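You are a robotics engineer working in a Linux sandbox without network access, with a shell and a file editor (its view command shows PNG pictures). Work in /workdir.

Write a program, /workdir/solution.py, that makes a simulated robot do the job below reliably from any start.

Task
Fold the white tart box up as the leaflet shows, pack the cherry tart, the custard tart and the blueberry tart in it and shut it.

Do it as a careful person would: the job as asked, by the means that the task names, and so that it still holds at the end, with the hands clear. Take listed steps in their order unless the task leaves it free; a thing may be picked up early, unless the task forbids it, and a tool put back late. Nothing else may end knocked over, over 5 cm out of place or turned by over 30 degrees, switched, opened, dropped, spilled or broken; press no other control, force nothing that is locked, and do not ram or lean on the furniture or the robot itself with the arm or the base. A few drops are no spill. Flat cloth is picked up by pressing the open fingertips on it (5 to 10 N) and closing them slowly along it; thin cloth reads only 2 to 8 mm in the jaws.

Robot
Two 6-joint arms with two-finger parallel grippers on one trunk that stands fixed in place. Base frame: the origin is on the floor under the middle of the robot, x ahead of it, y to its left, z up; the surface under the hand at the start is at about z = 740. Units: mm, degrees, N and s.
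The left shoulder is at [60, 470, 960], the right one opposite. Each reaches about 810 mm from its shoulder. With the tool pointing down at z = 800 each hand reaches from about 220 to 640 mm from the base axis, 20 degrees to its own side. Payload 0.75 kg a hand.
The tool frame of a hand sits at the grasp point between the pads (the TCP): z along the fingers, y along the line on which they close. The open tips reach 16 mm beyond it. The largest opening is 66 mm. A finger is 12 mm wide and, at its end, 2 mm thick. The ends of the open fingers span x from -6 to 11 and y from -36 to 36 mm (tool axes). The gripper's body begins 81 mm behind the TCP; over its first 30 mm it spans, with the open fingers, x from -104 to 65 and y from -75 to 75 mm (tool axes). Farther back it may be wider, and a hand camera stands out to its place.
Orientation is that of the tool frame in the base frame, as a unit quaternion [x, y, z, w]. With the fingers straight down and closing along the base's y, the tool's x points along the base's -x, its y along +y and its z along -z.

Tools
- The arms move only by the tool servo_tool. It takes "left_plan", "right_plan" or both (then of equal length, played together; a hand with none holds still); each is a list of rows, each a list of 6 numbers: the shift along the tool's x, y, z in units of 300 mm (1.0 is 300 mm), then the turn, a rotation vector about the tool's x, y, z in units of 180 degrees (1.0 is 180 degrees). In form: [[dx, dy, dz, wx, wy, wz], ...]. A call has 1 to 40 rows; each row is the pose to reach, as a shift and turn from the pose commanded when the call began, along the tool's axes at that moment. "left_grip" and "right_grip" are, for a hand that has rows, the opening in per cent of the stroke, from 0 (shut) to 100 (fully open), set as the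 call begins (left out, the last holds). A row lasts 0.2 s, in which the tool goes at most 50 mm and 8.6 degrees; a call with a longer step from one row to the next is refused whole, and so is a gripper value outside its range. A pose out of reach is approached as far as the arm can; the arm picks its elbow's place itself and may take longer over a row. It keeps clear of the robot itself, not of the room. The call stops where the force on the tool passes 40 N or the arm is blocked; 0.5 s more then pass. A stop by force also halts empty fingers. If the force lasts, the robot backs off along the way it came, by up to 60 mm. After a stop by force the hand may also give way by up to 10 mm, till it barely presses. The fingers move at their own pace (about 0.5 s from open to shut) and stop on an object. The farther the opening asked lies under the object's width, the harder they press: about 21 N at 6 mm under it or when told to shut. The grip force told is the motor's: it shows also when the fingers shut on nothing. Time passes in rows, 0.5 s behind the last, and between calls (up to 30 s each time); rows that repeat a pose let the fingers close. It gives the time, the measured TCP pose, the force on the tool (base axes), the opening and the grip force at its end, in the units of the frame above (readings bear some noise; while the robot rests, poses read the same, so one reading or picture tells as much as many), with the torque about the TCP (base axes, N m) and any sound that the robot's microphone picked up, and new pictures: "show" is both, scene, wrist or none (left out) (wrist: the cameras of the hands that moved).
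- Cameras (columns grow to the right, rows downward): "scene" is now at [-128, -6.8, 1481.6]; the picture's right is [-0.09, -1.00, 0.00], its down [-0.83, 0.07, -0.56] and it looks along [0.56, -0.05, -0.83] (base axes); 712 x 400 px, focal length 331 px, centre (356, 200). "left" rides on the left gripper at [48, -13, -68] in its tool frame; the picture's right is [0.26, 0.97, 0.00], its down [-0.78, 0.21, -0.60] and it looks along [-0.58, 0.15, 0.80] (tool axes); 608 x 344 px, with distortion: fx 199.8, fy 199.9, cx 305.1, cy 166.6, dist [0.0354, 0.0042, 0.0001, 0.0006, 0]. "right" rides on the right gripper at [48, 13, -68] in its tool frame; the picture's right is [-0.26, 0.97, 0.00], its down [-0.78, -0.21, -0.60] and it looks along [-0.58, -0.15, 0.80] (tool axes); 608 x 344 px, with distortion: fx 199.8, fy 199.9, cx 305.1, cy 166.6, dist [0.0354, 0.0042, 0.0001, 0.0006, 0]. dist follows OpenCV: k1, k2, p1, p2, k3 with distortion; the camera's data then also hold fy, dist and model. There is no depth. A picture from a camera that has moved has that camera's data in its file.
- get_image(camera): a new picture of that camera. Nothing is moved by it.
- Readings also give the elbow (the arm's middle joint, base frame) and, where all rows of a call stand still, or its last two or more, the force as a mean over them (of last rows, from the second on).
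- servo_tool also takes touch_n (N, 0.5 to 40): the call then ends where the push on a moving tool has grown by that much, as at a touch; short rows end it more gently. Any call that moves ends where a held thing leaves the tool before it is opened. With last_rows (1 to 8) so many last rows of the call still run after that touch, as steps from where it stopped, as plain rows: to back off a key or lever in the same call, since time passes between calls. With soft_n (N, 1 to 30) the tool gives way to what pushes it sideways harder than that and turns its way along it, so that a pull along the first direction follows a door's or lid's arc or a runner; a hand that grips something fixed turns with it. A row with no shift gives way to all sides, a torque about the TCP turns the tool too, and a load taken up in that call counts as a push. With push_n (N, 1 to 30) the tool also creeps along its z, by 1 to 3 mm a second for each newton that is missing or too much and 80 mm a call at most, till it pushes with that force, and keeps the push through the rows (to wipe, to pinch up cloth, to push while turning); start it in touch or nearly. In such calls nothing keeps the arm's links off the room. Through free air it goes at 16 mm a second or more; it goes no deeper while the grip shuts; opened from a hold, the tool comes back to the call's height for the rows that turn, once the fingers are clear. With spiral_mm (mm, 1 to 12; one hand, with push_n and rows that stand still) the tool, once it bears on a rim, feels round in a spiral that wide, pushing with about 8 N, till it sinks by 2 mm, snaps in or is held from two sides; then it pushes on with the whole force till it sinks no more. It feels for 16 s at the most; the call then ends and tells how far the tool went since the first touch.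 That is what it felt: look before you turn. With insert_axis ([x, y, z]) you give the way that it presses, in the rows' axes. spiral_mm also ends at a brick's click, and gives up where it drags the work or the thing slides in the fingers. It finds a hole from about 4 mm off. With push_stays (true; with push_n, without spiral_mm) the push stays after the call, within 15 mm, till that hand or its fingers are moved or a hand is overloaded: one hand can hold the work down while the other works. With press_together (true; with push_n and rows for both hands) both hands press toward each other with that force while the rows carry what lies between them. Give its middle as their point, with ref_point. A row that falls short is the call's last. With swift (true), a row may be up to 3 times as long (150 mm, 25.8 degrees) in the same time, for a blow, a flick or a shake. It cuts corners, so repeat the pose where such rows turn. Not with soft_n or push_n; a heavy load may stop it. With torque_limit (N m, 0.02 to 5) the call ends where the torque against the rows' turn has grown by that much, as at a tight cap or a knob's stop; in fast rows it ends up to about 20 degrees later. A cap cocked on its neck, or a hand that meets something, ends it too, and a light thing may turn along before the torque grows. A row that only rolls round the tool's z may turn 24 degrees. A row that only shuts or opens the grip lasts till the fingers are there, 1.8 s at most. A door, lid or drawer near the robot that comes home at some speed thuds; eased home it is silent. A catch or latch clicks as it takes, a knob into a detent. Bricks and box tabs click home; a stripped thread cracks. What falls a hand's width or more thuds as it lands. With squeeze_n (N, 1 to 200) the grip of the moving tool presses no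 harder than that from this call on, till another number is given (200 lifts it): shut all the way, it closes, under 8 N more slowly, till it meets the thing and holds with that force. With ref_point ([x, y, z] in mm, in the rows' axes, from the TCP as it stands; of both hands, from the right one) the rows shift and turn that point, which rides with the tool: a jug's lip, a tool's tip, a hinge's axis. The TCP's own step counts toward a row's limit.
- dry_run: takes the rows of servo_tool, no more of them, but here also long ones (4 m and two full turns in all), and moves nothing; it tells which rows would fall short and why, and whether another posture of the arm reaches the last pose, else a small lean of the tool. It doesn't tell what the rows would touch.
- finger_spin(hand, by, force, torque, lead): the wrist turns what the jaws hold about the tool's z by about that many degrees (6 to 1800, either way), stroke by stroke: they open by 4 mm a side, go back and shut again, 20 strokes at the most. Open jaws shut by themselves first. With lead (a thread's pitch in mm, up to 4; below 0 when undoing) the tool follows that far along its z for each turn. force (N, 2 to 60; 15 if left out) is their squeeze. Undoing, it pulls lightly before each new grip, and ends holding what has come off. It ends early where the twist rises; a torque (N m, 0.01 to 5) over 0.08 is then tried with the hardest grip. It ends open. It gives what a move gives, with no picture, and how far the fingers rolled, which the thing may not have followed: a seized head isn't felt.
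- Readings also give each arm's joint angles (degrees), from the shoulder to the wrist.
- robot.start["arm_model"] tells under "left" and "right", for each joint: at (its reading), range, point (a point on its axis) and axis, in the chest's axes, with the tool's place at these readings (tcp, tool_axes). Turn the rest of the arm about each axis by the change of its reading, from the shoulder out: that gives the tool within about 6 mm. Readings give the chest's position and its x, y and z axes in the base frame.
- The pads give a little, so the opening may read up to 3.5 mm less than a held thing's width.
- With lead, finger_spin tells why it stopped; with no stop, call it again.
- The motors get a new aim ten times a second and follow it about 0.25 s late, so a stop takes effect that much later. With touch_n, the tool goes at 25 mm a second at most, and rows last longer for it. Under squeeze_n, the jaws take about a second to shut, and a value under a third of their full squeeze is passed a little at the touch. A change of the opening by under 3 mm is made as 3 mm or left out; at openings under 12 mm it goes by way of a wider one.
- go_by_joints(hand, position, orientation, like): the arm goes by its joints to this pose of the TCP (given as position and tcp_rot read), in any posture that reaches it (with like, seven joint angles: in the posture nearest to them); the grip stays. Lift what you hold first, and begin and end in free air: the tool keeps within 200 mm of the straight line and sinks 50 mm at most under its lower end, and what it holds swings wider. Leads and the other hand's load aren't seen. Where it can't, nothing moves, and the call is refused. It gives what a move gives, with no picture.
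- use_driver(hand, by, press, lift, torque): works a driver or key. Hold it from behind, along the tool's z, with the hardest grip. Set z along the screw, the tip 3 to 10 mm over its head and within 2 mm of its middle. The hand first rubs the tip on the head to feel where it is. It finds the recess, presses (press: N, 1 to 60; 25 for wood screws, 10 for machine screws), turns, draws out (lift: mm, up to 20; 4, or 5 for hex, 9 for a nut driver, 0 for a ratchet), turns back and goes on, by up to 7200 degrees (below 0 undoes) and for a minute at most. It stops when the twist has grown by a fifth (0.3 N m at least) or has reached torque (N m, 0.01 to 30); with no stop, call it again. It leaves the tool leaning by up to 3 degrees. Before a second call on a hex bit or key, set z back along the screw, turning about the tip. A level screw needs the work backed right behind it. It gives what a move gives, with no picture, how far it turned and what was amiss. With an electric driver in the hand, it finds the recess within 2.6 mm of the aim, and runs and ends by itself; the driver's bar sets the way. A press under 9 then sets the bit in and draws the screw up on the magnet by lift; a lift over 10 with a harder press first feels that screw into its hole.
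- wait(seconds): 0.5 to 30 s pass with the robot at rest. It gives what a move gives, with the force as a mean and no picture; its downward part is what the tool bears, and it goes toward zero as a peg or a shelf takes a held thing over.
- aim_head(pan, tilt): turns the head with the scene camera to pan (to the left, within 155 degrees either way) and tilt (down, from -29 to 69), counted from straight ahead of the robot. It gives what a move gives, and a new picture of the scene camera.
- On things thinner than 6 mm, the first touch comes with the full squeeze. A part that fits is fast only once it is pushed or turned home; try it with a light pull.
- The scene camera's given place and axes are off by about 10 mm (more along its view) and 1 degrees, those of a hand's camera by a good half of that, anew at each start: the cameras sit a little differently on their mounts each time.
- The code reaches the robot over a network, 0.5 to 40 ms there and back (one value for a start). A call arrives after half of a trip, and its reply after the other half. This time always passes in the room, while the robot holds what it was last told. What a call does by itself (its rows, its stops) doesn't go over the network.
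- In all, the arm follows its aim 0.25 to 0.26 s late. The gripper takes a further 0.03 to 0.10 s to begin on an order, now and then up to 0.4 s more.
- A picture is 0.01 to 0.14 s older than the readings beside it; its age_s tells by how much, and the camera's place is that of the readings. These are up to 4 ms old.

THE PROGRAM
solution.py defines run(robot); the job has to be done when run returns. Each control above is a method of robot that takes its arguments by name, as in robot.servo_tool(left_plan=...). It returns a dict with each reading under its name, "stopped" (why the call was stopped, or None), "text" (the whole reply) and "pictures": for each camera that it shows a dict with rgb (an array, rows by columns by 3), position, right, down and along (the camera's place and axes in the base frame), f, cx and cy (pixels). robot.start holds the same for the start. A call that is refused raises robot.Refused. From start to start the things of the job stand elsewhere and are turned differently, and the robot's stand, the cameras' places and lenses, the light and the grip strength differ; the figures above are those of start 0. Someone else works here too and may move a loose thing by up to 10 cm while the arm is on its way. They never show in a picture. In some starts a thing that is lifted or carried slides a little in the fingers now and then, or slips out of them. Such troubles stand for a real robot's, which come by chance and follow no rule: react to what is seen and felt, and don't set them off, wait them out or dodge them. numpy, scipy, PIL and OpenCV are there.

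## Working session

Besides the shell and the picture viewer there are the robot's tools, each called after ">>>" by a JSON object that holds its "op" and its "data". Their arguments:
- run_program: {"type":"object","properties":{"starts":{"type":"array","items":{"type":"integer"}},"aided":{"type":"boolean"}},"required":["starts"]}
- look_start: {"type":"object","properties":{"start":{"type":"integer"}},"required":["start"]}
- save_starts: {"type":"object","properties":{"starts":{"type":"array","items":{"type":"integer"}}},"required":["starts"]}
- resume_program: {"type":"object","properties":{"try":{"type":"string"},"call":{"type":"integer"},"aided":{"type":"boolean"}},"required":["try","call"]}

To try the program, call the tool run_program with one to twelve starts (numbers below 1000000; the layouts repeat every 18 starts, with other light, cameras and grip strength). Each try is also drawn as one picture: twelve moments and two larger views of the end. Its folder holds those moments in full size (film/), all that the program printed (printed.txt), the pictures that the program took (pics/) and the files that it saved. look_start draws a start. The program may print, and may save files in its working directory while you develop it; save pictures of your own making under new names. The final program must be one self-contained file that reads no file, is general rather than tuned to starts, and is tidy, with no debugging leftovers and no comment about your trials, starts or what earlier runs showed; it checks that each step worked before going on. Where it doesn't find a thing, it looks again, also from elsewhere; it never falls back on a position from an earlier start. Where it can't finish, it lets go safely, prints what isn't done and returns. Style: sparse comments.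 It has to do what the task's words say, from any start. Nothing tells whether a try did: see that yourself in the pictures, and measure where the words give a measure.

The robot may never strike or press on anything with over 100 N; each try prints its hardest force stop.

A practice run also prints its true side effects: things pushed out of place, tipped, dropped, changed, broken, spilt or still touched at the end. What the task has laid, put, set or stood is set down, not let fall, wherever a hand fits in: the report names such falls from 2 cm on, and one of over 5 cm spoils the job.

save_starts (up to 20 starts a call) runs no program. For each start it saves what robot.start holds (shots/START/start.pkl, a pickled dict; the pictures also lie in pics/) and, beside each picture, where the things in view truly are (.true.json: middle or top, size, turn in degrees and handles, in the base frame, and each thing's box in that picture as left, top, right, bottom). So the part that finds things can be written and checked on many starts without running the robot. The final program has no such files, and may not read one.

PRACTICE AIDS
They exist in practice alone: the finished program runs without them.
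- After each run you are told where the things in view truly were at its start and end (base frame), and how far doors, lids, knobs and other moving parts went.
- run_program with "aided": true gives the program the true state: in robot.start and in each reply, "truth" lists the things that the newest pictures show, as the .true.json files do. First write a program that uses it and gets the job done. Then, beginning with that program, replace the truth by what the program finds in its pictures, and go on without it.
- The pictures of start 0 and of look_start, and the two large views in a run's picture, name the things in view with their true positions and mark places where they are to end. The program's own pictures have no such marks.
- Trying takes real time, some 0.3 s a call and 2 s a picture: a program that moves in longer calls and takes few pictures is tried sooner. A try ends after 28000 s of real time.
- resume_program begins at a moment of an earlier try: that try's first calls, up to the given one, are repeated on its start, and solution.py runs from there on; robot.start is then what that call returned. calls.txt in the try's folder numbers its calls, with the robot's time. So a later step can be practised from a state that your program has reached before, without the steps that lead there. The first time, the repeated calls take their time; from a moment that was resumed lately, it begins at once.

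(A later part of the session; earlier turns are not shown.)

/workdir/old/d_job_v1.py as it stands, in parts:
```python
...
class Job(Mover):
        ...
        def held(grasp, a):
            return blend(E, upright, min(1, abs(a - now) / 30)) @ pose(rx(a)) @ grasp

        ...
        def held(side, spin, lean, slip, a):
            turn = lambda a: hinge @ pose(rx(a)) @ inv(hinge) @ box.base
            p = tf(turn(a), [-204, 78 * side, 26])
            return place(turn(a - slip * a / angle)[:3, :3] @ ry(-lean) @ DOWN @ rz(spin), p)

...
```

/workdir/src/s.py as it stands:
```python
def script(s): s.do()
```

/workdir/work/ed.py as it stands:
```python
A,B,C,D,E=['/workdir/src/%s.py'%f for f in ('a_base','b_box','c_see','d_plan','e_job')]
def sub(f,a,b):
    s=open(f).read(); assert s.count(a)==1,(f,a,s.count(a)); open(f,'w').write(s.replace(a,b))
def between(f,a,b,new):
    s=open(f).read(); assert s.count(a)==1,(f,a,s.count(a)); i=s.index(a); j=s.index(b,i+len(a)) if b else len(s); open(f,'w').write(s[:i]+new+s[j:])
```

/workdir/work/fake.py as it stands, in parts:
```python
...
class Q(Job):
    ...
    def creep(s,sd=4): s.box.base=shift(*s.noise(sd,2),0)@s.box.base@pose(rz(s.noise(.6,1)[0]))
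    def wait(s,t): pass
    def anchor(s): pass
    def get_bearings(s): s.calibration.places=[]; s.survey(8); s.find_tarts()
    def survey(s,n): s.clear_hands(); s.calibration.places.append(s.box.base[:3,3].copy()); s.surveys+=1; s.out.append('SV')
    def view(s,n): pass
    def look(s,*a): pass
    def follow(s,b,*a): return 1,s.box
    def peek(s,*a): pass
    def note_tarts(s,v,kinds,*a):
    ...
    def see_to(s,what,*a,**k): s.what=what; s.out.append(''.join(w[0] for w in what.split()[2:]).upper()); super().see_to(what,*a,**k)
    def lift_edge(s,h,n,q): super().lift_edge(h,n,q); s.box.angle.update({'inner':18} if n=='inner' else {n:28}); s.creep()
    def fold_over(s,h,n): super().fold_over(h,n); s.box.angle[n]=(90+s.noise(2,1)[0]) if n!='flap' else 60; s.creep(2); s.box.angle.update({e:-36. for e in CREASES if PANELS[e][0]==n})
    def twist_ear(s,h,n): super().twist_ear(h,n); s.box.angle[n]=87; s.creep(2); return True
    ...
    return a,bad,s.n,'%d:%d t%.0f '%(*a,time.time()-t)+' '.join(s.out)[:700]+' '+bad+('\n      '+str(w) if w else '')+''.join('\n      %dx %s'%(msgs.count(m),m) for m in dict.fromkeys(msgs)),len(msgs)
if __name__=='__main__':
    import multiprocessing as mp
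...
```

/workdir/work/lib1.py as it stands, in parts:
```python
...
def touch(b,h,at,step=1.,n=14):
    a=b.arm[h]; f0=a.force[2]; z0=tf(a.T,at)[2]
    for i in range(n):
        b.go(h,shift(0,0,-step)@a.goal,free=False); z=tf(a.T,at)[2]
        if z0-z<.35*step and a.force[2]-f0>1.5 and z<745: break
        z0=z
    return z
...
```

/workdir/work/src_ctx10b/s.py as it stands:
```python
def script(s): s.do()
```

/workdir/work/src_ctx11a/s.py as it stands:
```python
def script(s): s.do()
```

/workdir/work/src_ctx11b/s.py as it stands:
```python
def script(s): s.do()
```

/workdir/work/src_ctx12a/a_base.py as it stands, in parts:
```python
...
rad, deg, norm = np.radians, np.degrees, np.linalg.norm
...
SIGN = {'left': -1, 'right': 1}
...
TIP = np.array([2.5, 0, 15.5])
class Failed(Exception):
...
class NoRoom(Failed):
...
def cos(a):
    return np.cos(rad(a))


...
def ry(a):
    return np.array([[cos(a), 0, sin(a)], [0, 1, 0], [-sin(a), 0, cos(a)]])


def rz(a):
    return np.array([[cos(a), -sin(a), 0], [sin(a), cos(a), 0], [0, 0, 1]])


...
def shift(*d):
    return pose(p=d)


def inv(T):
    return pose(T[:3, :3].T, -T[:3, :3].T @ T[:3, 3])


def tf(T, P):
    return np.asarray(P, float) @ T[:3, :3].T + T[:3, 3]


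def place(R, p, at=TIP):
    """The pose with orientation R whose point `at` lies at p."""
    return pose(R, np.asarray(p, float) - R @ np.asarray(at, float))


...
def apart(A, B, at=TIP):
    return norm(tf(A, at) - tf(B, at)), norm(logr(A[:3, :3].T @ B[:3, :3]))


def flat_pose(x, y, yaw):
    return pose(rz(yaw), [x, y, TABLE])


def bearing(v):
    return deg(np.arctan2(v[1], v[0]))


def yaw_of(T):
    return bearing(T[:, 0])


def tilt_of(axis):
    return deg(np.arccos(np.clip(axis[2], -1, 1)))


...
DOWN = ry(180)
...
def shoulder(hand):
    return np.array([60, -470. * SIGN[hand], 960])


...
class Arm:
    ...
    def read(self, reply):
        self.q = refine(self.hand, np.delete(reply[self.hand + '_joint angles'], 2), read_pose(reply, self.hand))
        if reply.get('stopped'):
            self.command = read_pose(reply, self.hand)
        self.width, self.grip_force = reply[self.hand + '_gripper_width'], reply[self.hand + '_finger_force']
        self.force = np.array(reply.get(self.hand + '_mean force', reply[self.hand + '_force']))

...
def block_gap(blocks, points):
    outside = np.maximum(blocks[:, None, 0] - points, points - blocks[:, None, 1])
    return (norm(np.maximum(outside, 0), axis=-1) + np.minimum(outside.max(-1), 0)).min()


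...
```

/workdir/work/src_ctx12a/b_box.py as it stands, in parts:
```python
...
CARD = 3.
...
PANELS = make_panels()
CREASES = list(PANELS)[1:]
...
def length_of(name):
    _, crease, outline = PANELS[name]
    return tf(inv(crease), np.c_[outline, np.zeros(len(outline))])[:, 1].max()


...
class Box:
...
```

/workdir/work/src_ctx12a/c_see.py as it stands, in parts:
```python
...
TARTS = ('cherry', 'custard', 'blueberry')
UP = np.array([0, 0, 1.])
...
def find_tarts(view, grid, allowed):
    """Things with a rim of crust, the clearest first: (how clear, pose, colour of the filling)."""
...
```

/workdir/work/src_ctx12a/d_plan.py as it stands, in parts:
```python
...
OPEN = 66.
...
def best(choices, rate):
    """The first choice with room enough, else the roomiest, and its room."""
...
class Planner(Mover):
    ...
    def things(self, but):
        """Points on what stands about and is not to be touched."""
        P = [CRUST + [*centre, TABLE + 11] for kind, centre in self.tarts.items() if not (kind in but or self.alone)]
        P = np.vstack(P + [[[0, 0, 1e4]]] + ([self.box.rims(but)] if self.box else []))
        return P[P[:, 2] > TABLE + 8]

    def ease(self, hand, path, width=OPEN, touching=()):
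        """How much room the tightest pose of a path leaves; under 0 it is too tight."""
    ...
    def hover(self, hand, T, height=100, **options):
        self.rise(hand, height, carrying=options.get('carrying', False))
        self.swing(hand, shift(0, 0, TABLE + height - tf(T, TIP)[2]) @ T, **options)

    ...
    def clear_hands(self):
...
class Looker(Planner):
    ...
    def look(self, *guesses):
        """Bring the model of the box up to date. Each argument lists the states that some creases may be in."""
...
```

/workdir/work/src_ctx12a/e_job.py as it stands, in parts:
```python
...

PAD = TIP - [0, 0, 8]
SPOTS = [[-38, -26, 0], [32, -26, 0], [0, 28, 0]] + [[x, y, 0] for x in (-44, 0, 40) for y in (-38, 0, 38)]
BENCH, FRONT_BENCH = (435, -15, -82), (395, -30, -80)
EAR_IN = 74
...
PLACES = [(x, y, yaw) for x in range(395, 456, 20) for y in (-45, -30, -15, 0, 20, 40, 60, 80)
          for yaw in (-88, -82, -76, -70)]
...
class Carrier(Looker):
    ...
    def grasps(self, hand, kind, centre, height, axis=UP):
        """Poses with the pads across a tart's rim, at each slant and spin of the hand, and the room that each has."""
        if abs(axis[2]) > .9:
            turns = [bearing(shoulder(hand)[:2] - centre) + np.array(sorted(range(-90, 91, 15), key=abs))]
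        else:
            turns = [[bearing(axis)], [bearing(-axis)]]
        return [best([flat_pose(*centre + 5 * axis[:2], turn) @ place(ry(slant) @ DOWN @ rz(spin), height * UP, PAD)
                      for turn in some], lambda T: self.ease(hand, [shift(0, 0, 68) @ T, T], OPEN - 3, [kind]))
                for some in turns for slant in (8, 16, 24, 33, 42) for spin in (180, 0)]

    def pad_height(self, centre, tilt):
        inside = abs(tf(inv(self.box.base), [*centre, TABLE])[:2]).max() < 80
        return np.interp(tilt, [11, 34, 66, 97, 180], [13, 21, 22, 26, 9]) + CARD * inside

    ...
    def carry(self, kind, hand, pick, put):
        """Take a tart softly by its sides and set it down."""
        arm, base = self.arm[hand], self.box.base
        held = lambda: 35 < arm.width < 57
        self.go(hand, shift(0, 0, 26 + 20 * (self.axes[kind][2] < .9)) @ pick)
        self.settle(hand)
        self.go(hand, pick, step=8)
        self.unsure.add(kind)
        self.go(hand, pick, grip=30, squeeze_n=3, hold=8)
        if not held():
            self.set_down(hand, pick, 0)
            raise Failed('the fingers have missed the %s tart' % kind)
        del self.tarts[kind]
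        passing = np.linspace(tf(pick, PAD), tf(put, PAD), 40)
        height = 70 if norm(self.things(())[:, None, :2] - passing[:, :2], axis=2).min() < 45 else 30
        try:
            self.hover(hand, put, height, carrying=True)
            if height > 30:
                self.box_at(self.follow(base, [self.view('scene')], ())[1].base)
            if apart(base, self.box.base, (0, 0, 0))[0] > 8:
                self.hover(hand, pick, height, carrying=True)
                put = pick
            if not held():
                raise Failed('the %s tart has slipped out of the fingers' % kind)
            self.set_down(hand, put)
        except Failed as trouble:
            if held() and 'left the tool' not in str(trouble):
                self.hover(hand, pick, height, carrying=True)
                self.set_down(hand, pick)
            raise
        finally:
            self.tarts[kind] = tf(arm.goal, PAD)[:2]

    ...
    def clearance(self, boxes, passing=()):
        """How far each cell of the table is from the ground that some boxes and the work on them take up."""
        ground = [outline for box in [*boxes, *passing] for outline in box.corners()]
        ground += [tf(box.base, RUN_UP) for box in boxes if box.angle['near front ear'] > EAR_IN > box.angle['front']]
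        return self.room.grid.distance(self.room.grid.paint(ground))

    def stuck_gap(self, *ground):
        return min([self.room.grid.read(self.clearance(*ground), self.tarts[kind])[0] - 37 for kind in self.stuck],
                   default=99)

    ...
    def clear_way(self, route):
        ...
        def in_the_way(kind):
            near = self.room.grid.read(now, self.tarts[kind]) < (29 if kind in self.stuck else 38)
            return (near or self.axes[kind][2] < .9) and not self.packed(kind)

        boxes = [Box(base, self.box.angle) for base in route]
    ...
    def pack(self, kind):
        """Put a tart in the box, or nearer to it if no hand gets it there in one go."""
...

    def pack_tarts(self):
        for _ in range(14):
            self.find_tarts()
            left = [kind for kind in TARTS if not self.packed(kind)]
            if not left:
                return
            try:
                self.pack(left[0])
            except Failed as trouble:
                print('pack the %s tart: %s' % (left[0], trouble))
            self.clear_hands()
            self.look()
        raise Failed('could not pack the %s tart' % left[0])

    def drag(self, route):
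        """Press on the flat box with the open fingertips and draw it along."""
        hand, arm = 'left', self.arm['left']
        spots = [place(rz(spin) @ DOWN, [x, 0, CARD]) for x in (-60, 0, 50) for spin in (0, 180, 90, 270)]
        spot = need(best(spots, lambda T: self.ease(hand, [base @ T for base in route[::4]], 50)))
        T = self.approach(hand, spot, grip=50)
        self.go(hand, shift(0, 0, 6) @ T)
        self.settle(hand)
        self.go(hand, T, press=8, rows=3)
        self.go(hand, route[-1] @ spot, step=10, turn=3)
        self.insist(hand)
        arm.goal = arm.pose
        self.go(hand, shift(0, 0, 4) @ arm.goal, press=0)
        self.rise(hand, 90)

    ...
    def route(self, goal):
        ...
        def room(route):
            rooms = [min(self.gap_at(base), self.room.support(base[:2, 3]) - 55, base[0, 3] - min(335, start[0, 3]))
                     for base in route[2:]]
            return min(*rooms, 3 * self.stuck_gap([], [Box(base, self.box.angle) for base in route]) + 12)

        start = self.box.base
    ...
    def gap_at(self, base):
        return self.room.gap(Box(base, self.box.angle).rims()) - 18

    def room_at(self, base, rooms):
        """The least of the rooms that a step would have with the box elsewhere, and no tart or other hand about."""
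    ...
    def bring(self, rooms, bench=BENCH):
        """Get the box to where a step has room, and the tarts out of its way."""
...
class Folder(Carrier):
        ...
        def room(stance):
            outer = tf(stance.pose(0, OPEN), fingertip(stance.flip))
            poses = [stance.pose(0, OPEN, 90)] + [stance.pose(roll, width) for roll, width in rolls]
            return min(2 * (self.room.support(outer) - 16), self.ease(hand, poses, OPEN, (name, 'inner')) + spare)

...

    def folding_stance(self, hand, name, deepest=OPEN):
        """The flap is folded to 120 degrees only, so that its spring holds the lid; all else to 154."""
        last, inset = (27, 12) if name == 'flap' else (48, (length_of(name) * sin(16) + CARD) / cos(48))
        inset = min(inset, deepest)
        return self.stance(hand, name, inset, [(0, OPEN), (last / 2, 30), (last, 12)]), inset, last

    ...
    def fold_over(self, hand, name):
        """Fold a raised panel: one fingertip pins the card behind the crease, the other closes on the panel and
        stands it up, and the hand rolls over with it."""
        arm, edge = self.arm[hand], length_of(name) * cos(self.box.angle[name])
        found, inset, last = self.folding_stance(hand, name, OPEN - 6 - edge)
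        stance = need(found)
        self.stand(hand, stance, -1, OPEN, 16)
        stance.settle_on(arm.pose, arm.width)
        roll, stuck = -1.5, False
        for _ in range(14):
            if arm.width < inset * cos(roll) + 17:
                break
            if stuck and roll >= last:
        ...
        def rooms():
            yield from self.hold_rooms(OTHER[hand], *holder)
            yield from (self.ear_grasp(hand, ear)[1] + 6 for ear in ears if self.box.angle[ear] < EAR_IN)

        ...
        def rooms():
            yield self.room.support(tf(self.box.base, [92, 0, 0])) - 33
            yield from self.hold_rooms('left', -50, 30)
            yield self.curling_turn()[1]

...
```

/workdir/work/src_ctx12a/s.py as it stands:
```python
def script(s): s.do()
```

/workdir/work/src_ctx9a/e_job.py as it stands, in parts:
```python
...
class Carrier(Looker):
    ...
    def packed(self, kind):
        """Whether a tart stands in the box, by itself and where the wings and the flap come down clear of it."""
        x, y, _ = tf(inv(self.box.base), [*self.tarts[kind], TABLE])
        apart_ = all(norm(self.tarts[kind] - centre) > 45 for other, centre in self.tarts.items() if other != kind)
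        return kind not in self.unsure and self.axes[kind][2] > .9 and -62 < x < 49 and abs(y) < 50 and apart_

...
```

```bash
cd /workdir && python - <<'EOF'
exec(open('work/ed.py').read())
sub(E,"""PAD = TIP - [0, 0, 8]
""","""PAD = TIP - [0, 0, 8]
JAWS = np.array([[(-13, -OPEN / 2, -78), (13, OPEN / 2, TIP[2])]])
""")
between(E,"""        if abs(axis[2]) > .9:
            turns""","""    def pad_height""","""        def room(T):
            if block_gap(JAWS, tf(inv(T), self.things([kind]))) < 0:
                return -999
            return self.ease(hand, [shift(0, 0, 68) @ T, T], OPEN - 3, [kind])

        if abs(axis[2]) > .9:
            turns = [bearing(shoulder(hand)[:2] - centre) + np.array(sorted(range(-90, 91, 15), key=abs))]
        else:
            turns = [[bearing(axis)], [bearing(-axis)]]
        return [best([flat_pose(*centre + 5 * axis[:2], turn) @ place(ry(slant) @ DOWN @ rz(spin), height * UP, PAD)
                      for turn in some], room)
                for some in turns for slant in (8, 16, 24, 33, 42) for spin in (180, 0)]

""")
sub(E,"""            if apart(base, self.box.base, (0, 0, 0))[0] > 8:
                self.hover(hand, pick, height, carrying=True)
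                put = pick
            if not held():
                raise Failed('the %s tart has slipped out of the fingers' % kind)
""","""            if not held():
                raise Failed('the %s tart has slipped out of the fingers' % kind)
            if apart(base, self.box.base, (0, 0, 0))[0] > 8:
                raise NoRoom('the box has moved')
""")
sub(E,"""            near = self.room.grid.read(now, self.tarts[kind]) < (29 if kind in self.stuck else 38)
            return (near or self.axes[kind][2] < .9) and not self.packed(kind)
""","""            least, present = (self.room.grid.read(some, self.tarts[kind]) for some in (now, self.clearance([self.box])))
            near = least < (min(29, present - 4) if kind in self.stuck else 38)
            return (near or self.axes[kind][2] < .9) and not self.packed(kind)
""")
sub(E,"""            return min(*rooms, 3 * self.stuck_gap([], [Box(base, self.box.angle) for base in route]) + 12)
""","""            passing = self.stuck_gap([], [Box(base, self.box.angle) for base in route])
            return min(*rooms, 3 * (passing - min(0, self.stuck_gap([self.box]))) + 12)
""")
EOF
sed -n 95,135p src/e_job.py
```

```text
                return self.check_tart(hand, kind)
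        raise Failed('the %s tart is not where it seemed to be' % kind)

    def carry(self, kind, hand, pick, put):
        """Take a tart softly by its sides and set it down."""
        arm, base = self.arm[hand], self.box.base
        held = lambda: 35 < arm.width < 57
        self.go(hand, shift(0, 0, 26 + 20 * (self.axes[kind][2] < .9)) @ pick)
        self.settle(hand)
        self.go(hand, pick, step=8)
        self.unsure.add(kind)
        self.go(hand, pick, grip=30, squeeze_n=3, hold=8)
        if not held():
            self.set_down(hand, pick, 0)
            raise Failed('the fingers have missed the %s tart' % kind)
        del self.tarts[kind]
        passing = np.linspace(tf(pick, PAD), tf(put, PAD), 40)
        height = 70 if norm(self.things(())[:, None, :2] - passing[:, :2], axis=2).min() < 45 else 30
        try:
            self.hover(hand, put, height, carrying=True)
            if height > 30:
                self.box_at(self.follow(base, [self.view('scene')], ())[1].base)
            if not held():
                raise Failed('the %s tart has slipped out of the fingers' % kind)
            if apart(base, self.box.base, (0, 0, 0))[0] > 8:
                raise NoRoom('the box has moved')
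            self.set_down(hand, put)
        except Failed as trouble:
            if held() and 'left the tool' not in str(trouble):
                self.hover(hand, pick, height, carrying=True)
                self.set_down(hand, pick)
            raise
        finally:
            self.tarts[kind] = tf(arm.goal, PAD)[:2]

    def set_down(self, hand, T, above=24):
        if above:
            self.go(hand, shift(0, 0, above) @ T, carrying=True)
            self.settle(hand)
            self.go(hand, T, step=8, carrying=True)
        self.go(hand, T, grip=OPEN - 3, squeeze_n=200, hold=2)
```

```bash
cd /workdir && python - <<'EOF'
exec(open('work/ed.py').read())
F='/workdir/work/fake.py'
sub(F,"""    def wait(s,t): pass
""","""    def wait(s,t): pass
    def shove(s,n):
        if n!='near side' or not __import__('os').environ.get('PUSH'): return
        for _ in range(int(s.rng.uniform(5,14))):
            s.box.base=s.box.base@shift(0,2,0); cl=s.clearance([s.box])
            for k in s.true:
                if s.room.grid.read(cl,s.true[k])[0]<24: s.true[k]=s.true[k]+2*s.box.base[:2,1]; s.out.append('!'+k[:2])
""")
sub(F,"else {n:28}); s.creep()","else {n:28}); s.creep(); s.shove(n)")
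sub(F,"for e in CREASES if PANELS[e][0]==n})","for e in CREASES if PANELS[e][0]==n}); s.shove(n)")
EOF
export OMP_NUM_THREADS=1; time PUSH=1 timeout 570 python work/fake.py 1 '*range(18)' -v 2>&1 | cut -c1-520
```

```text
0:1 t16 [401 267 -23]ch(350,38) cu(517,-58) bl(610,46) | SV FS bl:l(560,70)42/42 cu:r(600,-220)16/16 ch:r(535,-260)8/8 bl:l(635,160)24/24 [435 -15 -70 g21] SV NS [415 0 -76 g94] IW FFE [395 -30 -82 g88] NFE FW FBE NBE FW NW [435 -15 -82 g84] F BW [415 -15 -76 g113] P ch:r(378,14)8/8 cu:r(395,-54)8/8 bl:l(440,-10)24/24 L 
1:1 t9 [384 31 -96]ch(394,-347) cu(271,-274) bl(495,-376) | SV FS SV NS [415 0 -76 g104] IW FFE [395 -30 -82 g87] NFE FW bl:r(530,-390)8/8 ch:r(375,-350)8/8 FBE NBE FW NW [435 -15 -82 g137] F BW P ch:r(400,19)24/24 cu:r(409,-50)8/8 bl:r(458,-11)8/8 L 
2:1 t6 [397 35 -72]ch(571,-270) cu(447,-238) bl(319,-260) | SV FS SV NS IW cu:r(365,-305)8/8 [435 -15 -82 g18] FFE [395 -30 -76 g89] NFE FW FBE NBE FW NW [435 -15 -82 g101] F BW P ch:r(398,22)16/16 cu:r(406,-48)8/8 bl:r(456,-10)16/16 L 
3:1 t20 [466 29 -107]ch(271,-279) cu(373,-315) bl(549,-374) | SV FS drag[386 89 -107 g999] [435 -15 -70 g999] SV NS [415 0 -76 g999] IW FFE [395 -30 -82 g999] NFE FW cu:r(360,-315)8/8 FBE NBE FW NW [435 -15 -82 g999] F BW P ch:r(402,16)16/16 cu:r(412,-53)8/8 bl:r(461,-14)8/8 L 
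4:1 t12 [439 7 -99]ch(398,-292) cu(590,-269) bl(297,-314) | SV FS drag[379 47 -99 g162] SV NS [415 0 -76 g161] IW FFE [395 -30 -76 g147] NFE FW ch:r(365,-290)8/8 FBE NBE FW NW [435 -15 -82 g193] F BW P ch:r(409,16)8/8 cu:r(420,-53)8/8 bl:r(468,-13)16/16 L 
5:1 t22 [315 264 -57]ch(455,-98) cu(569,191) bl(546,32) | SV FS ch:r(590,-190)8/8 bl:l(570,95)24/24 [435 20 -70 g72] SV NS IW ch:r(600,-220)8/8 cu:l(590,190)8/8 [435 -15 -76 g46] FFE [395 -30 -82 g85] NFE FW FBE [435 -15 -76 g85] NBE FW NW F BW P ch:r(400,19)16/16 cu:l(417,-49)24/24 bl:l(461,-5)24/24 L 
      1x set the blueberry tart aside: a hand finds no room for its work
      1x make room: the tarts are in the way
6:1 t12 [402 49 -78]ch(328,-233) cu(431,-217) bl(680,-256) | SV FS cu:r(515,-265)8/8 [435 -15 -70 g999] SV NS IW [435 -15 -82 g999] FFE ch:r(300,-255)8/8 [395 -30 -82 g999] NFE FW FBE NBE FW NW [435 -15 -88 g999] F BW P ch:r(413,10)16/16 cu:r(415,-60)8/8 bl:r(468,-26)24/24 L 
7:1 t21 [411 266 -46]ch(341,-18) cu(515,-50) bl(607,72) | SV FS bl:l(575,90)33/33 cu:r(590,-190)16/16 ch:r(535,-260)8/8 bl:l(630,220)16/16 [435 20 -70 g24] SV NS IW [435 -15 -82 g68] FFE [395 -30 -82 g87] NFE FW FBE NBE FW NW [435 -15 -82 g89] F BW [415 -30 -82 g120] P ch:r(386,4)8/8 cu:r(395,-65)8/8 bl:l(444,-27)24/24 L 
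8:1 t9 [408 5 -94]ch(290,-252) cu(499,-296) bl(601,-265) | SV FS drag[388 25 -94 g85] SV NS [415 0 -76 g70] IW FFE [395 -30 -82 g133] NFE FW FBE NBE FW NW [435 -15 -82 g159] F BW P ch:r(409,21)24/24 cu:r(421,-48)8/8 bl:r(469,-7)16/16 L 
9:1 t21 [334 220 -38]ch(513,-96) cu(459,-10) bl(619,193) | SV FS ch:r(590,-190)8/8 cu:l(585,135)16/16 [435 20 -70 g77] SV NS IW ch:r(600,-220)8/8 [435 -15 -76 g38] FFE [395 -30 -82 g85] NFE FW FBE NBE FW NW [435 -15 -82 g71] F BW [415 -15 -76 g81] P ch:r(377,17)8/8 cu:l(393,-51)24/24 bl:l(438,-7)24/24 L 
10:1 t18 [428 35 -89]ch(334,-247) cu(455,-296) bl(641,-252) | SV FS drag[408 35 -89 g101] [435 20 -70 g73] SV NS IW [435 -15 -82 g22] FFE ch:r(310,-270)8/8 [395 -30 -82 g95] NFE FW cu:r(515,-280)8/8 FBE NBE FW NW [435 -15 -88 g143] F BW P ch:r(405,22)16/16 cu:r(407,-48)8/8 bl:r(460,-15)16/16 L 
11:1 t17 [301 185 -26]ch(465,-62) cu(562,-218) bl(590,175) | SV FS cu:r(575,-235)8/8 ch:l(560,70)33/33 [435 -15 -70 g81] SV NS [415 0 -76 g53] IW FFE [395 -30 -82 g47] NFE FW FBE NBE FW NW [435 -15 -82 g50] F BW [415 -15 -76 g62] P ch:l(379,16)16/8 cu:r(396,-52)8/8 bl:l(441,-8)24/24 L 
      1x set the cherry tart aside: a hand finds no room for its work
      1x make room: the tarts are in the way
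12:1 t14 [412 -4 -93]ch(580,-248) cu(320,-319) bl(493,-294) | SV FS drag[352 -4 -93 g999] [435 -15 -70 g999] SV NS IW [435 -15 -82 g999] FFE [395 -30 -82 g999] NFE FW bl:r(515,-280)8/8 FBE [435 -15 -76 g999] NBE FW NW F BW P ch:r(403,-3)8/8 cu:r(423,-70)8/8 bl:r(466,-24)8/8 L 
      {'fold the near wing deck': -3}
13:1 t7 [424 62 -65]ch(384,-215) cu(384,-315) bl(609,-278) | SV FS SV NS IW ch:r(295,-220)8/8 [435 -15 -82 g128] FFE [395 -30 -82 g141] ch:r(290,-245)8/8 NFE FW cu:r(355,-315)8/8 FBE NBE FW NW [435 -15 -82 g176] F BW P ch:r(403,30)24/24 cu:r(413,-40)8/8 bl:r(462,-0)16/16 L 
14:1 t32 [443 54 -119]ch(423,-256) cu(520,-219) bl(652,-171) | SV FS drag[363 114 -119 g999] bl:r(595,-200)33/33 ch:r(365,-290)8/8 cu:r(525,-260)8/8 bl:r(600,-220)8/8 [435 -15 -70 g999] SV NS [415 0 -76 g999] IW FFE [395 -30 -82 g999] NFE FW FBE NBE FW NW [435 -30 -82 g999] F BW P ch:r(408,4)8/8 cu:r(417,-65)8/8 bl:r(467,-26)8/8 L 
15:1 t24 [423 221 -46]ch(682,-138) cu(543,-137) bl(338,-18) | SV FS bl:r(590,-190)8/8 drag[363 181 -46 g13] ch:r(615,-245)42/42 cu:r(545,-255)8/8 [435 20 -70 g52] SV NS IW cu:r(550,-270)8/8 bl:r(630,-185)16/16 [435 -30 -82 g10] FFE NFE FW FBE [435 -15 -76 g41] NBE FW NW F BW [435 -30 -70 g80] P ch:r(398,-6)8/8 cu:r(423,-72)8/8 bl:r(462,-23)16/16 L 
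16:1 t34 [361 350 -20]ch(475,130) cu(559,-8) bl(365,55) | SV FS cu:l(560,75)42/42 bl:l(610,200)8/8 cu:l(600,110)24/24 ch:l(620,265)8/8 [435 40 -70 g31] SV NS IW [435 0 -70 g69] FFE [395 -15 -82 g142] NFE FW [435 0 -82 g109] FBE [435 -15 -76 g108] NBE FW NW [435 -15 -82 g121] F BW P ch:l(395,20)8/8 cu:l(403,-49)24/24 bl:l(453,-12)24/24 L 
      1x set the custard tart aside: a hand finds no room for its work
      1x make room: the tarts are in the way
17:1 t66 [316 118 -61]ch(585,-7) cu(464,-112) bl(536,148) | SV FS bl:l(575,165)8/8 drag[356 118 -61 g100] ch:r(590,-175)42/42 cu:r(560,-245)8/8 [455 80 -70 g47] SV NS bl:l(585,180)8/8 IW ch:r(610,-205)8/8 [435 -15 -76 g27] FFE [395 -30 -82 g113] NFE FW FBE NBE FW NW [455 -15 -88 g70] F BW [435 0 -76 g85] P ch:r(401,34)16/16 cu:r(416,-34)8/8 bl:l(462,9)24/24 L 
failed [] of 18 carries 5.666666666666667
real	3m17.226s
user	5m57.148s
sys	0m0.303s
```

```bash
cd /workdir && diff -r src work/src_ctx12a -x __pycache__; cmp solution.py work/final_v1.py && echo "solution.py is still final v1"; cat work/hd.py | head -30
```

```text
diff -r -x __pycache__ src/e_job.py work/src_ctx12a/e_job.py
6d5
< JAWS = np.array([[(-13, -OPEN / 2, -78), (13, OPEN / 2, TIP[2])]])
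48,52d46
<         def room(T):
<             if block_gap(JAWS, tf(inv(T), self.things([kind]))) < 0:
<                 return -999
<             return self.ease(hand, [shift(0, 0, 68) @ T, T], OPEN - 3, [kind])
< 
58c52
<                       for turn in some], room)
---
>                       for turn in some], lambda T: self.ease(hand, [shift(0, 0, 68) @ T, T], OPEN - 3, [kind]))
116a111,113
>             if apart(base, self.box.base, (0, 0, 0))[0] > 8:
>                 self.hover(hand, pick, height, carrying=True)
>                 put = pick
119,120d115
<             if apart(base, self.box.base, (0, 0, 0))[0] > 8:
<                 raise NoRoom('the box has moved')
175,176c170
<             least, present = (self.room.grid.read(some, self.tarts[kind]) for some in (now, self.clearance([self.box])))
<             near = least < (min(29, present - 4) if kind in self.stuck else 38)
---
>             near = self.room.grid.read(now, self.tarts[kind]) < (29 if kind in self.stuck else 38)
275,276c269
<             passing = self.stuck_gap([], [Box(base, self.box.angle) for base in route])
<             return min(*rooms, 3 * (passing - min(0, self.stuck_gap([self.box]))) + 12)
---
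>             return min(*rooms, 3 * self.stuck_gap([], [Box(base, self.box.angle) for base in route]) + 12)
solution.py is still final v1
import pickle,json,glob,sys,time
for f in ('a_base','b_box','c_see','dev'): exec(compile(open('/workdir/src/%s.py'%f).read(),f,'exec'))
def draw(view,box,crop=None,sc=3,reach=2):
    im=view.lens['rgb'][:,:,::-1].copy(); e=Edges(view,box,reach); off,w=e.nearest(); u=view.project(e.points)
    if crop is None:
        a=np.clip(u.min(0)-15,0,None).astype(int); b=(u.max(0)+15).astype(int); crop=(a[0],a[1],b[0],b[1])
    im=cv2.resize(im[crop[1]:crop[3],crop[0]:crop[2]],None,fx=sc,fy=sc,interpolation=cv2.INTER_CUBIC)
    for p,o,ww,ol in zip(u,off,w,e.outline):
        cv2.circle(im,tuple(np.int32(((p-crop[:2]+.5)*sc-.5)*16)),16,((0,160,0) if ol else (255,0,255)) if ww>0 and abs(o)<1 else (0,0,255),-1,cv2.LINE_AA,4)
    return im
def sheet(ims,n,name='work/a.png'):
    h=max(i.shape[0] for i in ims); w=max(i.shape[1] for i in ims)
    ims=[cv2.copyMakeBorder(i,0,h-i.shape[0],0,w-i.shape[1],0) for i in ims]; ims+=[ims[0]*0]*(-len(ims)%n)
    cv2.imwrite(name,np.vstack([np.hstack(ims[j:j+n]) for j in range(0,len(ims),n)]))
def shot(k):
    st=pickle.load(open(f'shots/{k}/start.pkl','rb'))
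    th=[t for f in glob.glob(f'shots/{k}/pics/*.true.json') for t in json.load(open(f))['things']]
    b=Box(np.eye(4)); T=true_box(th,b); return st,b,T
```

```bash
cd /workdir && cat > work/touch.py <<'EOF'
# fake runs in which a tart touches the far side after the near side has been worked on
import sys,os
src=open('work/fake.py').read().split("if __name__")[0]
if os.environ.get('OLD'): src=src.replace("/workdir/src/%s.py","/workdir/work/src_ctx12a/%s.py")
exec(src)
def shove(s,n):
    if n!='near side' or hasattr(s,'done'): return
    s.done=1; s.box.base=s.box.base@shift(0,s.rng.uniform(8,25),0)
    k=min(s.true,key=lambda k:norm(s.true[k]-tf(s.box.base,[0,110,0])[:2]))
    for x in s.rng.uniform(-70,70,20):
        p=tf(s.box.base,[x,84+s.rng.uniform(24,29),0])[:2]
        if all(norm(p-c)>50 for o,c in s.true.items() if o!=k): s.true[k]=p; s.tarts[k]=p.copy(); s.out.append('!'+k[:2]); break
Q.shove=shove
carry0=Q.carry
def carry(s,kind,hand,pick,put):
    if block_gap(np.array([[(-13,-33,-78),(13,33,15.5)]]),tf(inv(pick),s.things([kind])))<0: print('CARD BETWEEN JAWS')
    carry0(s,kind,hand,pick,put)
Q.carry=carry
import multiprocessing as mp
R=[]
for r in mp.Pool(2).imap(ev,[(k,sd) for sd in eval('[%s]'%sys.argv[1]) for k in eval('[%s]'%sys.argv[2])]):
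    R.append(r); t=r[3]; i=t.find('NS'); print(t[:8],t[i:i+130].split('\n')[0],*t.split('\n')[1:],r[1],sep=' | ',flush=True)
print('failed',[r[0] for r in R if r[1]],'of',len(R))
EOF
export OMP_NUM_THREADS=1; echo OLD; OLD=1 timeout 200 python work/touch.py 1 5,7,9,11,2,4 | cut -c1-330; echo NEW; timeout 360 python work/touch.py 1 '*range(18)' | cut -c1-330
```

```text
OLD
5:1 t21  | NS !bl bl:l(580,115)16/16 IW FFE [395 -30 -82 g84] NFE FW FBE NBE FW NW [435 -15 -82 g75] F BW [415 -15 -76 g93] P ch:r(382,16)8/8 |       1x CARD BETWEEN JAWS | 
7:1 t21  | NS !bl bl:l(575,165)8/8 IW FFE [395 -30 -76 g92] NFE FW FBE NBE FW NW [435 -15 -82 g89] F BW [415 -30 -82 g117] P ch:r(381,3)8/8 c |       1x CARD BETWEEN JAWS | 
9:1 t21  | NS !cu cu:l(575,240)8/8 IW FFE [395 -30 -82 g69] NFE FW FBE NBE FW NW [435 -15 -82 g71] F BW [415 -15 -76 g91] P ch:r(377,14)8/8 c |       1x CARD BETWEEN JAWS | 
11:1 t13 | NS !ch ch:r(630,-155)24/24 IW FFE [395 -30 -82 g56] NFE FW FBE NBE FW NW [435 -15 -82 g50] F BW [415 -15 -76 g68] P ch:r(381,18)24 |       1x CARD BETWEEN JAWS | 
2:1 t8 [ | NS !cu cu:l(575,165)8/8 IW FFE bl:r(310,-270)8/8 [395 -30 -82 g59] NFE FW FBE NBE FW NW [435 -15 -82 g101] F BW P ch:r(408,14)24/2 |       1x CARD BETWEEN JAWS | 
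4:1 t10  | NS !cu cu:l(575,105)24/24 IW [435 -15 -82 g150] FFE [395 -30 -82 g152] NFE FW ch:r(365,-300)8/8 FBE NBE FW NW [435 -15 -82 g193] F |       1x CARD BETWEEN JAWS | 
failed [] of 6
NEW
0:1 t15  | NS !bl [415 -15 -76 g109] IW FFE [395 -30 -82 g119] NFE FW FBE NBE FW NW bl:l(560,75)24/24 [435 -15 -82 g84] F BW [415 -15 -76 g10 |       1x set the blueberry tart aside: a hand finds no room for its work |       1x make room: the tarts are in the way | 
1:1 t7 [ | NS !cu cu:l(560,75)16/16 IW FFE NFE FW FBE NBE FW NW F BW P ch:r(395,84)33/33 cu:l(383,15)24/24 bl:r(442,38)24/24 L  | 
2:1 t8 [ | NS !cu cu:l(575,165)8/8 IW FFE bl:r(310,-270)8/8 [395 -30 -82 g59] NFE FW FBE NBE FW NW [435 -15 -82 g101] F BW P ch:r(408,14)24/2 | 
3:1 t21  | NS !cu [415 -15 -76 g999] IW FFE [395 -30 -82 g999] NFE FW FBE [435 -15 -76 g999] NBE FW cu:l(560,75)24/24 NW F BW P ch:r(405,7)16 |       1x set the custard tart aside: a hand finds no room for its work |       1x make room: the tarts are in the way | 
4:1 t20  | NS !cu [395 -30 -70 g169] IW FFE NFE FW FBE NBE FW NW cu:l(560,75)33/33 [435 -15 -82 g193] F BW P ch:r(399,19)24/24 cu:l(408,-51)2 |       1x set the custard tart aside: a hand finds no room for its work |       1x make room: the tarts are in the way | 
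5:1 t22  | NS !bl bl:l(565,85)16/16 IW FFE [395 -30 -82 g84] NFE FW FBE NBE FW NW [435 -15 -82 g75] F BW [415 -15 -76 g93] P ch:r(382,16)8/8  | 
6:1 t14  | NS !cu cu:l(575,165)8/8 IW FFE ch:r(300,-255)8/8 [395 -30 -82 g999] NFE FW FBE NBE FW NW [435 -15 -88 g999] F BW P ch:r(408,27)16/ | 
7:1 t23  | NS !bl bl:l(575,165)8/8 IW FFE [395 -30 -76 g92] NFE FW FBE NBE FW NW [435 -15 -82 g89] F BW [415 -30 -82 g117] P ch:r(381,3)8/8 c | 
8:1 t22  | NS !bl [395 -45 -70 g90] IW FFE NFE FW cu:r(550,-280)8/8 FBE NBE FW NW bl:r(590,-185)16/16 [435 -15 -82 g159] F BW P ch:r(403,5)8/ |       2x set the blueberry tart aside: a hand finds no room for its work |       2x make room: the tarts are in the way | 
9:1 t24  | NS !cu cu:l(585,140)8/8 IW FFE [395 -30 -82 g69] NFE FW FBE NBE FW NW [435 -15 -82 g71] F BW [415 -15 -76 g91] P ch:r(377,14)8/8 c | 
10:1 t26 | NS !bl [415 0 -76 g61] bl:l(560,75)42/42 IW FFE ch:r(310,-270)8/8 [395 -30 -82 g101] NFE FW cu:r(515,-280)8/8 FBE [435 -15 -76 g12 |       2x set the blueberry tart aside: a hand finds no room for its work |       1x make room: the tarts are in the way | 
11:1 t17 | NS !ch [415 -15 -76 g66] ch:r(595,-175)24/24 IW FFE [395 -30 -82 g75] NFE FW FBE NBE FW NW [435 -15 -82 g50] F BW [415 -15 -76 g62 |       2x set the cherry tart aside: a hand finds no room for its work |       1x make room: the tarts are in the way | 
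12:1 t45 | NS !ch [415 -15 -76 g999] ch:l(560,75)42/42 IW FFE [395 -30 -82 g999] NFE FW bl:r(515,-280)8/8 FBE NBE FW NW [435 -15 -82 g999] F  |       2x set the cherry tart aside: a hand finds no room for its work |       1x make room: the tarts are in the way | 
13:1 t35 | NS !ch [415 0 -76 g160] IW FFE [395 -30 -82 g173] NFE FW cu:r(360,-315)8/8 FBE NBE FW NW [435 -15 -82 g176] F BW P ch:l(410,29)24/ |       1x set the cherry tart aside: a hand finds no room for its work |       1x make room: the tarts are in the way | 
14:1 t33 | NS !bl [415 -15 -76 g999] IW FFE [395 -30 -76 g999] NFE FW cu:r(545,-255)8/8 FBE NBE FW NW bl:l(560,75)16/16 [435 -30 -82 g999] F  |       1x set the blueberry tart aside: a hand finds no room for its work |       1x make room: the tarts are in the way | 
15:1 t29 | NS !bl [415 0 -76 g41] bl:l(560,75)42/42 IW FFE [395 -30 -82 g60] NFE FW FBE NBE FW NW [435 -15 -82 g46] F BW [435 -30 -70 g71] P  |       2x set the blueberry tart aside: a hand finds no room for its work |       1x make room: the tarts are in the way | 
16:1 t24 | NS !cu [435 0 -70 g100] Not done: fold the box, pack the tarts, shut the box (could not fold the near side). |       1x set the custard tart aside: a hand finds no room for its work |       1x make room: the tarts are in the way |       9x fold the near side: a hand finds no room for its work | Not done: fold the box,
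17:1 t79 | NS !bl [455 60 -82 g29] bl:l(585,155)16/16 IW ch:r(610,-205)8/8 [435 -15 -76 g30] FFE [395 -30 -82 g125] NFE FW FBE NBE FW NW [455 |       1x set the blueberry tart aside: a hand finds no room for its work |       1x make room: the tarts are in the way | 
failed [(16, 1)] of 18
```

```bash
cd /workdir && cat > /tmp/dbg16.py <<'EOF'
import sys,os
sys.argv=['x','1','16']
src=open('work/touch.py').read().split("import multiprocessing as mp\nR=")[0]
exec(src)
bp=Q.better_place; cnt=[0]
def better_place(s,rooms,bench):
    g=bp(s,rooms,bench)
    if hasattr(s,'done') and cnt[0]<5:
        cnt[0]+=1
        sys.stderr.write('at %s here %.0f real %s goal %s stuck %s tarts %s ns=%.0f\n'%(say(s.box)[:22],s.room_at(s.box.base,rooms),np.round(list(rooms())),None if g is None else (g[:2,3],yaw_of(g)),s.stuck,{k:v.round() for k,v in s.tarts.items()},s.box.angle['near side']))
        if cnt[0]==4:
            st=s.stuck; s.stuck=set()
            sys.stderr.write(str([(p,round(s.room_at(flat_pose(*p),rooms))) for p in PLACES if s.gap_at(flat_pose(*p))>0 and s.room_at(flat_pose(*p),rooms)>-25])+'\n'); s.stuck=st
    return g
Q.better_place=better_place
print(ev((16,1))[3])
EOF
OMP_NUM_THREADS=1 python /tmp/dbg16.py 2>&1 | cut -c1-900
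```

```text
at (455.3 45.3 -70.9) ns= here 12 real [12.] goal None stuck set() tarts {'blueberry': array([609., 202.]), 'custard': array([559.,  86.]), 'cherry': array([620., 264.])} ns=28
at (455.3 45.3 -70.9) ns= here -10 real [12.] goal (array([435.,   0.]), np.float64(-70.0)) stuck {'custard'} tarts {'blueberry': array([609., 202.]), 'custard': array([559.,  86.]), 'cherry': array([620., 264.])} ns=28
at (432.6 -0.1 -69.1) ns= here 0 real [0.] goal None stuck {'custard'} tarts {'blueberry': array([609., 202.]), 'custard': array([559.,  86.]), 'cherry': array([620., 264.])} ns=28
at (432.6 -0.1 -69.1) ns= here 0 real [0.] goal None stuck set() tarts {'blueberry': array([609., 202.]), 'custard': array([559.,  86.]), 'cherry': array([620., 264.])} ns=28
[((395, -30, -88), -14), ((395, -15, -88), -5), ((395, 0, -88), 4), ((395, 0, -82), 1), ((395, 20, -88), 7), ((395, 20, -82), 5), ((395, 20, -76), 3), ((395, 40, -88), 12), ((395, 40, -82), 12), ((395, 40, -76), 11), ((395, 40, -70), 7), ((395, 60, -88), 13), ((395, 60, -82), 18), ((395, 60, -76), 18), ((395, 60, -70), 18), ((395, 80, -88), 11), ((395, 80, -82), 19), ((395, 80, -76), 19), ((395, 80, -70), 19), ((415, -30, -82), -14), ((415, -15, -82), -6), ((415, -15, -76), -21), ((415, 0, -88), -8), ((415, 0, -82), 4), ((415, 0, -76), 3), ((415, 20, -88), 1), ((415, 20, -82), 5), ((415, 20, -76), 11), ((415, 20, -70), 7), ((415, 40, -88), 4), ((415, 40, -82), 12), ((415, 40, -76), 12), ((415, 40, -70), 18), ((415, 60, -88), 12), ((415, 60, -82), 12), ((415, 60, -76), 18), ((415, 60, -70), 14), ((415, 80, -88), 12), ((415, 80, -82), 18), ((415, 80, -76), 15), ((415, 80, -70), 19), ((435,
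at (432.6 -0.1 -69.1) ns= here 0 real [0.] goal None stuck set() tarts {'blueberry': array([609., 202.]), 'custard': array([559.,  86.]), 'cherry': array([620., 264.])} ns=28
16:1 t43 [361 350 -20]ch(475,130) cu(559,-8) bl(365,55) | SV FS cu:l(560,75)42/42 bl:l(610,200)8/8 cu:l(600,110)24/24 ch:l(620,265)8/8 [435 40 -70 g31] SV NS !cu [435 0 -70 g100] Not done: fold the box, pack the tarts, shut the box (could not fold the near side).
      1x set the custard tart aside: a hand finds no room for its work
      1x make room: the tarts are in the way
      9x fold the near side: a hand finds no room for its work
```

```bash
cd /workdir && python - <<'EOF'
exec(open('work/ed.py').read())
sub(E,"    def folding_stance(self, hand, name, deepest=OPEN):","    def folding_stance(self, hand, name):")
sub(E,"""        inset = min(inset, deepest)
""","""        if self.box.angle[name] >= 20:
            inset = min(inset, OPEN - 6 - length_of(name) * cos(self.box.angle[name]))
""")
sub(E,"self.folding_stance(hand, name, OPEN - 6 - edge)","self.folding_stance(hand, name)")
EOF
export OMP_NUM_THREADS=1; (timeout 1500 python work/touch.py 1,2 '*range(18)' > /tmp/touch.txt 2>&1; timeout 1500 python work/fake.py 0,1,100 '*range(18)' > /tmp/fake.txt 2>&1); grep -E "Not done|CARD|failed" /tmp/touch.txt | cut -c1-400; cut -c1-400 /tmp/fake.txt | tail -40
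```

```text
Still running in the background as job /tmp/bash_jobs.1000/8fca82bc1ecf (pid 13373).
```

```bash
cat /tmp/bash_jobs.1000/8fca82bc1ecf/stdout
```

```text
10:1 t16 | NS !bl [435 -15 -76 g61] IW FFE ch:r(310,-270)8/8 [395 -30 -82 g88] NFE FW cu:r(515,-280)8/8 FBE NBE FW NW [435 -15 -88 g143] F BW |       3x set the blueberry tart aside: a hand finds no room for its work |       1x make room: the tarts are in the way |       12x pack the blueberry tart: a hand finds no room for its work | Not done: pack the tarts, shut the box (could not pack the blue
15:1 t14 | NS !bl [435 -15 -76 g40] IW FFE [395 -30 -82 g59] NFE FW FBE NBE FW NW F BW [435 -30 -70 g82] P ch:r(398,-1)8/8 cu:r(422,-66)8/8 N |       {'fold the near wing deck': -4} |       3x set the blueberry tart aside: a hand finds no room for its work |       1x make room: the tarts are in the way |       12x pack the blueberry tart: a hand finds no room for its work | Not done: pack the tart
3:2 t205 | NS !cu [435 -15 -76 g999] [415 0 -76 g999] IW FFE [395 -30 -82 g999] NFE FW FBE NBE FW NW [435 -15 -82 g999] F BW P ch:r(405,19)24 |       3x set the custard tart aside: a hand finds no room for its work |       1x make room: the tarts are in the way |       13x pack the custard tart: a hand finds no room for its work | Not done: pack the tarts, shut the box (could not pack the custard 
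4:2 t212 | NS !cu [435 -15 -76 g122] IW FFE [395 -30 -82 g141] NFE FW ch:r(360,-295)8/8 FBE NBE FW NW [435 -15 -82 g198] F BW P ch:r(411,22)2 |       3x set the custard tart aside: a hand finds no room for its work |       1x make room: the tarts are in the way |       13x pack the custard tart: a hand finds no room for its work | Not done: pack the tarts, shut the box (could not pack the custard 
5:2 t148 | NS !bl ch:r(605,-210)8/8 [435 -15 -76 g65] IW FFE [395 -30 -82 g83] NFE FW FBE NBE [435 -15 -76 g85] FW NW F BW P ch:r(397,20)16/1 |       {'fold the near wing deck': -2} |       3x set the blueberry tart aside: a hand finds no room for its work |       1x make room: the tarts are in the way |       12x pack the blueberry tart: a hand finds no room for its work | Not done: pack the tart
failed [(10, 1), (15, 1), (3, 2), (4, 2), (5, 2)] of 36
3:100 t446 [497 11 -102]ch(297,-293) cu(420,-317) bl(597,-324) | SV FS Not done: fold the box, pack the tarts, shut the box (could not fold the far side).
      60x make room: a hand finds no room for its work
      10x fold the far side: a hand finds no room for its work
failed [(3, 100)] of 54 carries 5.12962962962963
```

```bash
cd /workdir && cat > /tmp/dbg3.py <<'EOF'
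import sys,os
src=open('work/fake.py').read().split("if __name__")[0]
exec(src)
s=Q(3,100); s.get_bearings()
rooms=partial(s.crease_rooms,'far side')
print(s.room_at(s.box.base,rooms)); g=s.better_place(rooms,BENCH); print(g[:2,3],yaw_of(g),s.room_at(g,rooms))
route=s.route(g)
for hand in SIGN:
  for x in (-220,-115,-60,0,50):
    for y in (0,-50):
      print(hand,x,y,[round(max(s.ease(hand,[b@place(rz(way)@ry(lean)@rz(spin)@DOWN,[x,y,CARD]) for b in route[::4]],50) for way in (0,90,180,270) for spin in (0,180))) for lean in (0,15,30)])
EOF
OMP_NUM_THREADS=1 python /tmp/dbg3.py
```

```text
-999
[396.9  71.5] -101.72313968806901 5.894409760828978
left -220 0 [44, 49, 37]
left -220 -50 [78, 74, 37]
left -115 0 [11, 52, 31]
left -115 -50 [51, 64, 37]
left -60 0 [-100, 29, 32]
left -60 -50 [29, 54, 37]
left 0 0 [-999, -9, 22]
left 0 -50 [-13, 30, 34]
left 50 0 [-999, -999, -11]
left 50 -50 [-999, -7, 13]
right -220 0 [-999, -999, -999]
right -220 -50 [-999, -999, -999]
right -115 0 [-999, -999, -999]
right -115 -50 [-999, -999, -999]
right -60 0 [-999, -999, -999]
right -60 -50 [-999, -999, -13]
right 0 0 [-999, -102, 13]
right 0 -50 [-999, 6, 35]
right 50 0 [-107, 22, 37]
right 50 -50 [3, 43, 28]
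```

```bash
cd /workdir && python - <<'EOF'
exec(open('work/ed.py').read())
sub(E,"""        spots = [place(rz(spin) @ DOWN, [x, 0, CARD]) for x in (-60, 0, 50) for spin in (0, 180, 90, 270)]
""","""        spots = [place(rz(spin) @ DOWN, [x, y, CARD])
                 for y in (0, -50) for x in (-60, 0, 50) for spin in (0, 180, 90, 270)]
""")
between(E,"    def pack_tarts(self):","    def drag(self","""    def pick_rooms(self, kind):
        centre, axis = self.tarts[kind], self.axes[kind]
        height = self.pad_height(centre, tilt_of(axis))
        yield max(room for hand in SIGN for _, room in self.grasps(hand, kind, centre, height, axis)) + 10

    def pack_tarts(self):
        for _ in range(14):
            self.find_tarts()
            left = [kind for kind in TARTS if not self.packed(kind)]
            if not left:
                return
            cramped = False
            try:
                self.pack(left[0])
            except Failed as trouble:
                print('pack the %s tart: %s' % (left[0], trouble))
                cramped = isinstance(trouble, NoRoom)
            self.clear_hands()
            self.look()
            if cramped:
                self.bring(partial(self.pick_rooms, left[0]))
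        raise Failed('could not pack the %s tart' % left[0])

""")
EOF
export OMP_NUM_THREADS=1; timeout 280 python work/touch.py 1 10,15 | cut -c1-100 ; sed -i 's/t\[i:i+130\]/t[i:i+int(os.environ.get("W",130))]/' work/touch.py; W=400 timeout 280 python work/touch.py 2 3,4,5 | cut -c1-800
```

```text
10:1 t31 | NS !bl [435 -15 -76 g61] IW FFE ch:r(310,-270)8/8 [395 -30 -82 g88] NFE FW cu:r(515,-280)
15:1 t37 | NS !bl [435 -15 -76 g40] IW FFE [395 -30 -82 g59] NFE FW FBE NBE FW NW F BW [435 -30 -70 
failed [] of 2
3:2 t37  | NS !cu [435 -15 -76 g999] [415 0 -76 g999] IW FFE [395 -30 -82 g999] NFE FW FBE NBE FW NW [435 -15 -82 g999] F BW P ch:r(405,19)24/24 [395 -15 -82 g999] cu:l(374,-50)42/42 bl:r(423,-12)8/8 L  |       3x set the custard tart aside: a hand finds no room for its work |       1x make room: the tarts are in the way |       1x pack the custard tart: a hand finds no room for its work | 
4:2 t34  | NS !cu [435 -15 -76 g122] IW FFE [395 -30 -82 g141] NFE FW ch:r(360,-295)8/8 FBE NBE FW NW [435 -15 -82 g198] F BW P ch:r(411,22)24/24 [395 -15 -82 g192] cu:l(371,-51)42/42 bl:r(421,-13)8/8 L  |       3x set the custard tart aside: a hand finds no room for its work |       1x make room: the tarts are in the way |       1x pack the custard tart: a hand finds no room for its work | 
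5:2 t33  | NS !bl ch:r(605,-210)8/8 [435 -15 -76 g65] IW FFE [395 -30 -82 g83] NFE FW FBE NBE [435 -15 -76 g85] FW NW F BW P ch:r(397,20)16/16 cu:l(413,-49)24/24 [415 -15 -76 g197] bl:l(445,-12)33/33 L  |       {'fold the near wing deck': -2} |       3x set the blueberry tart aside: a hand finds no room for its work |       1x make room: the tarts are in the way |       1x pack the blueberry tart: a hand finds no room for its work | 
failed [] of 3
```

```bash
cd /workdir && export OMP_NUM_THREADS=1; timeout 280 python work/fake.py 100 3 -v | cut -c1-600
```

```text
3:100 t22 [497 11 -102]ch(297,-293) cu(420,-317) bl(597,-324) | SV FS drag[397 71 -102 g999] [435 20 -70 g999] SV NS IW FFE [395 -30 -82 g999] NFE FW cu:r(365,-315)8/8 FBE NBE FW NW [435 -15 -82 g999] F BW P ch:r(412,14)24/24 cu:r(421,-55)8/8 bl:r(471,-16)16/16 L 
failed [] of 1 carries 4.0
```

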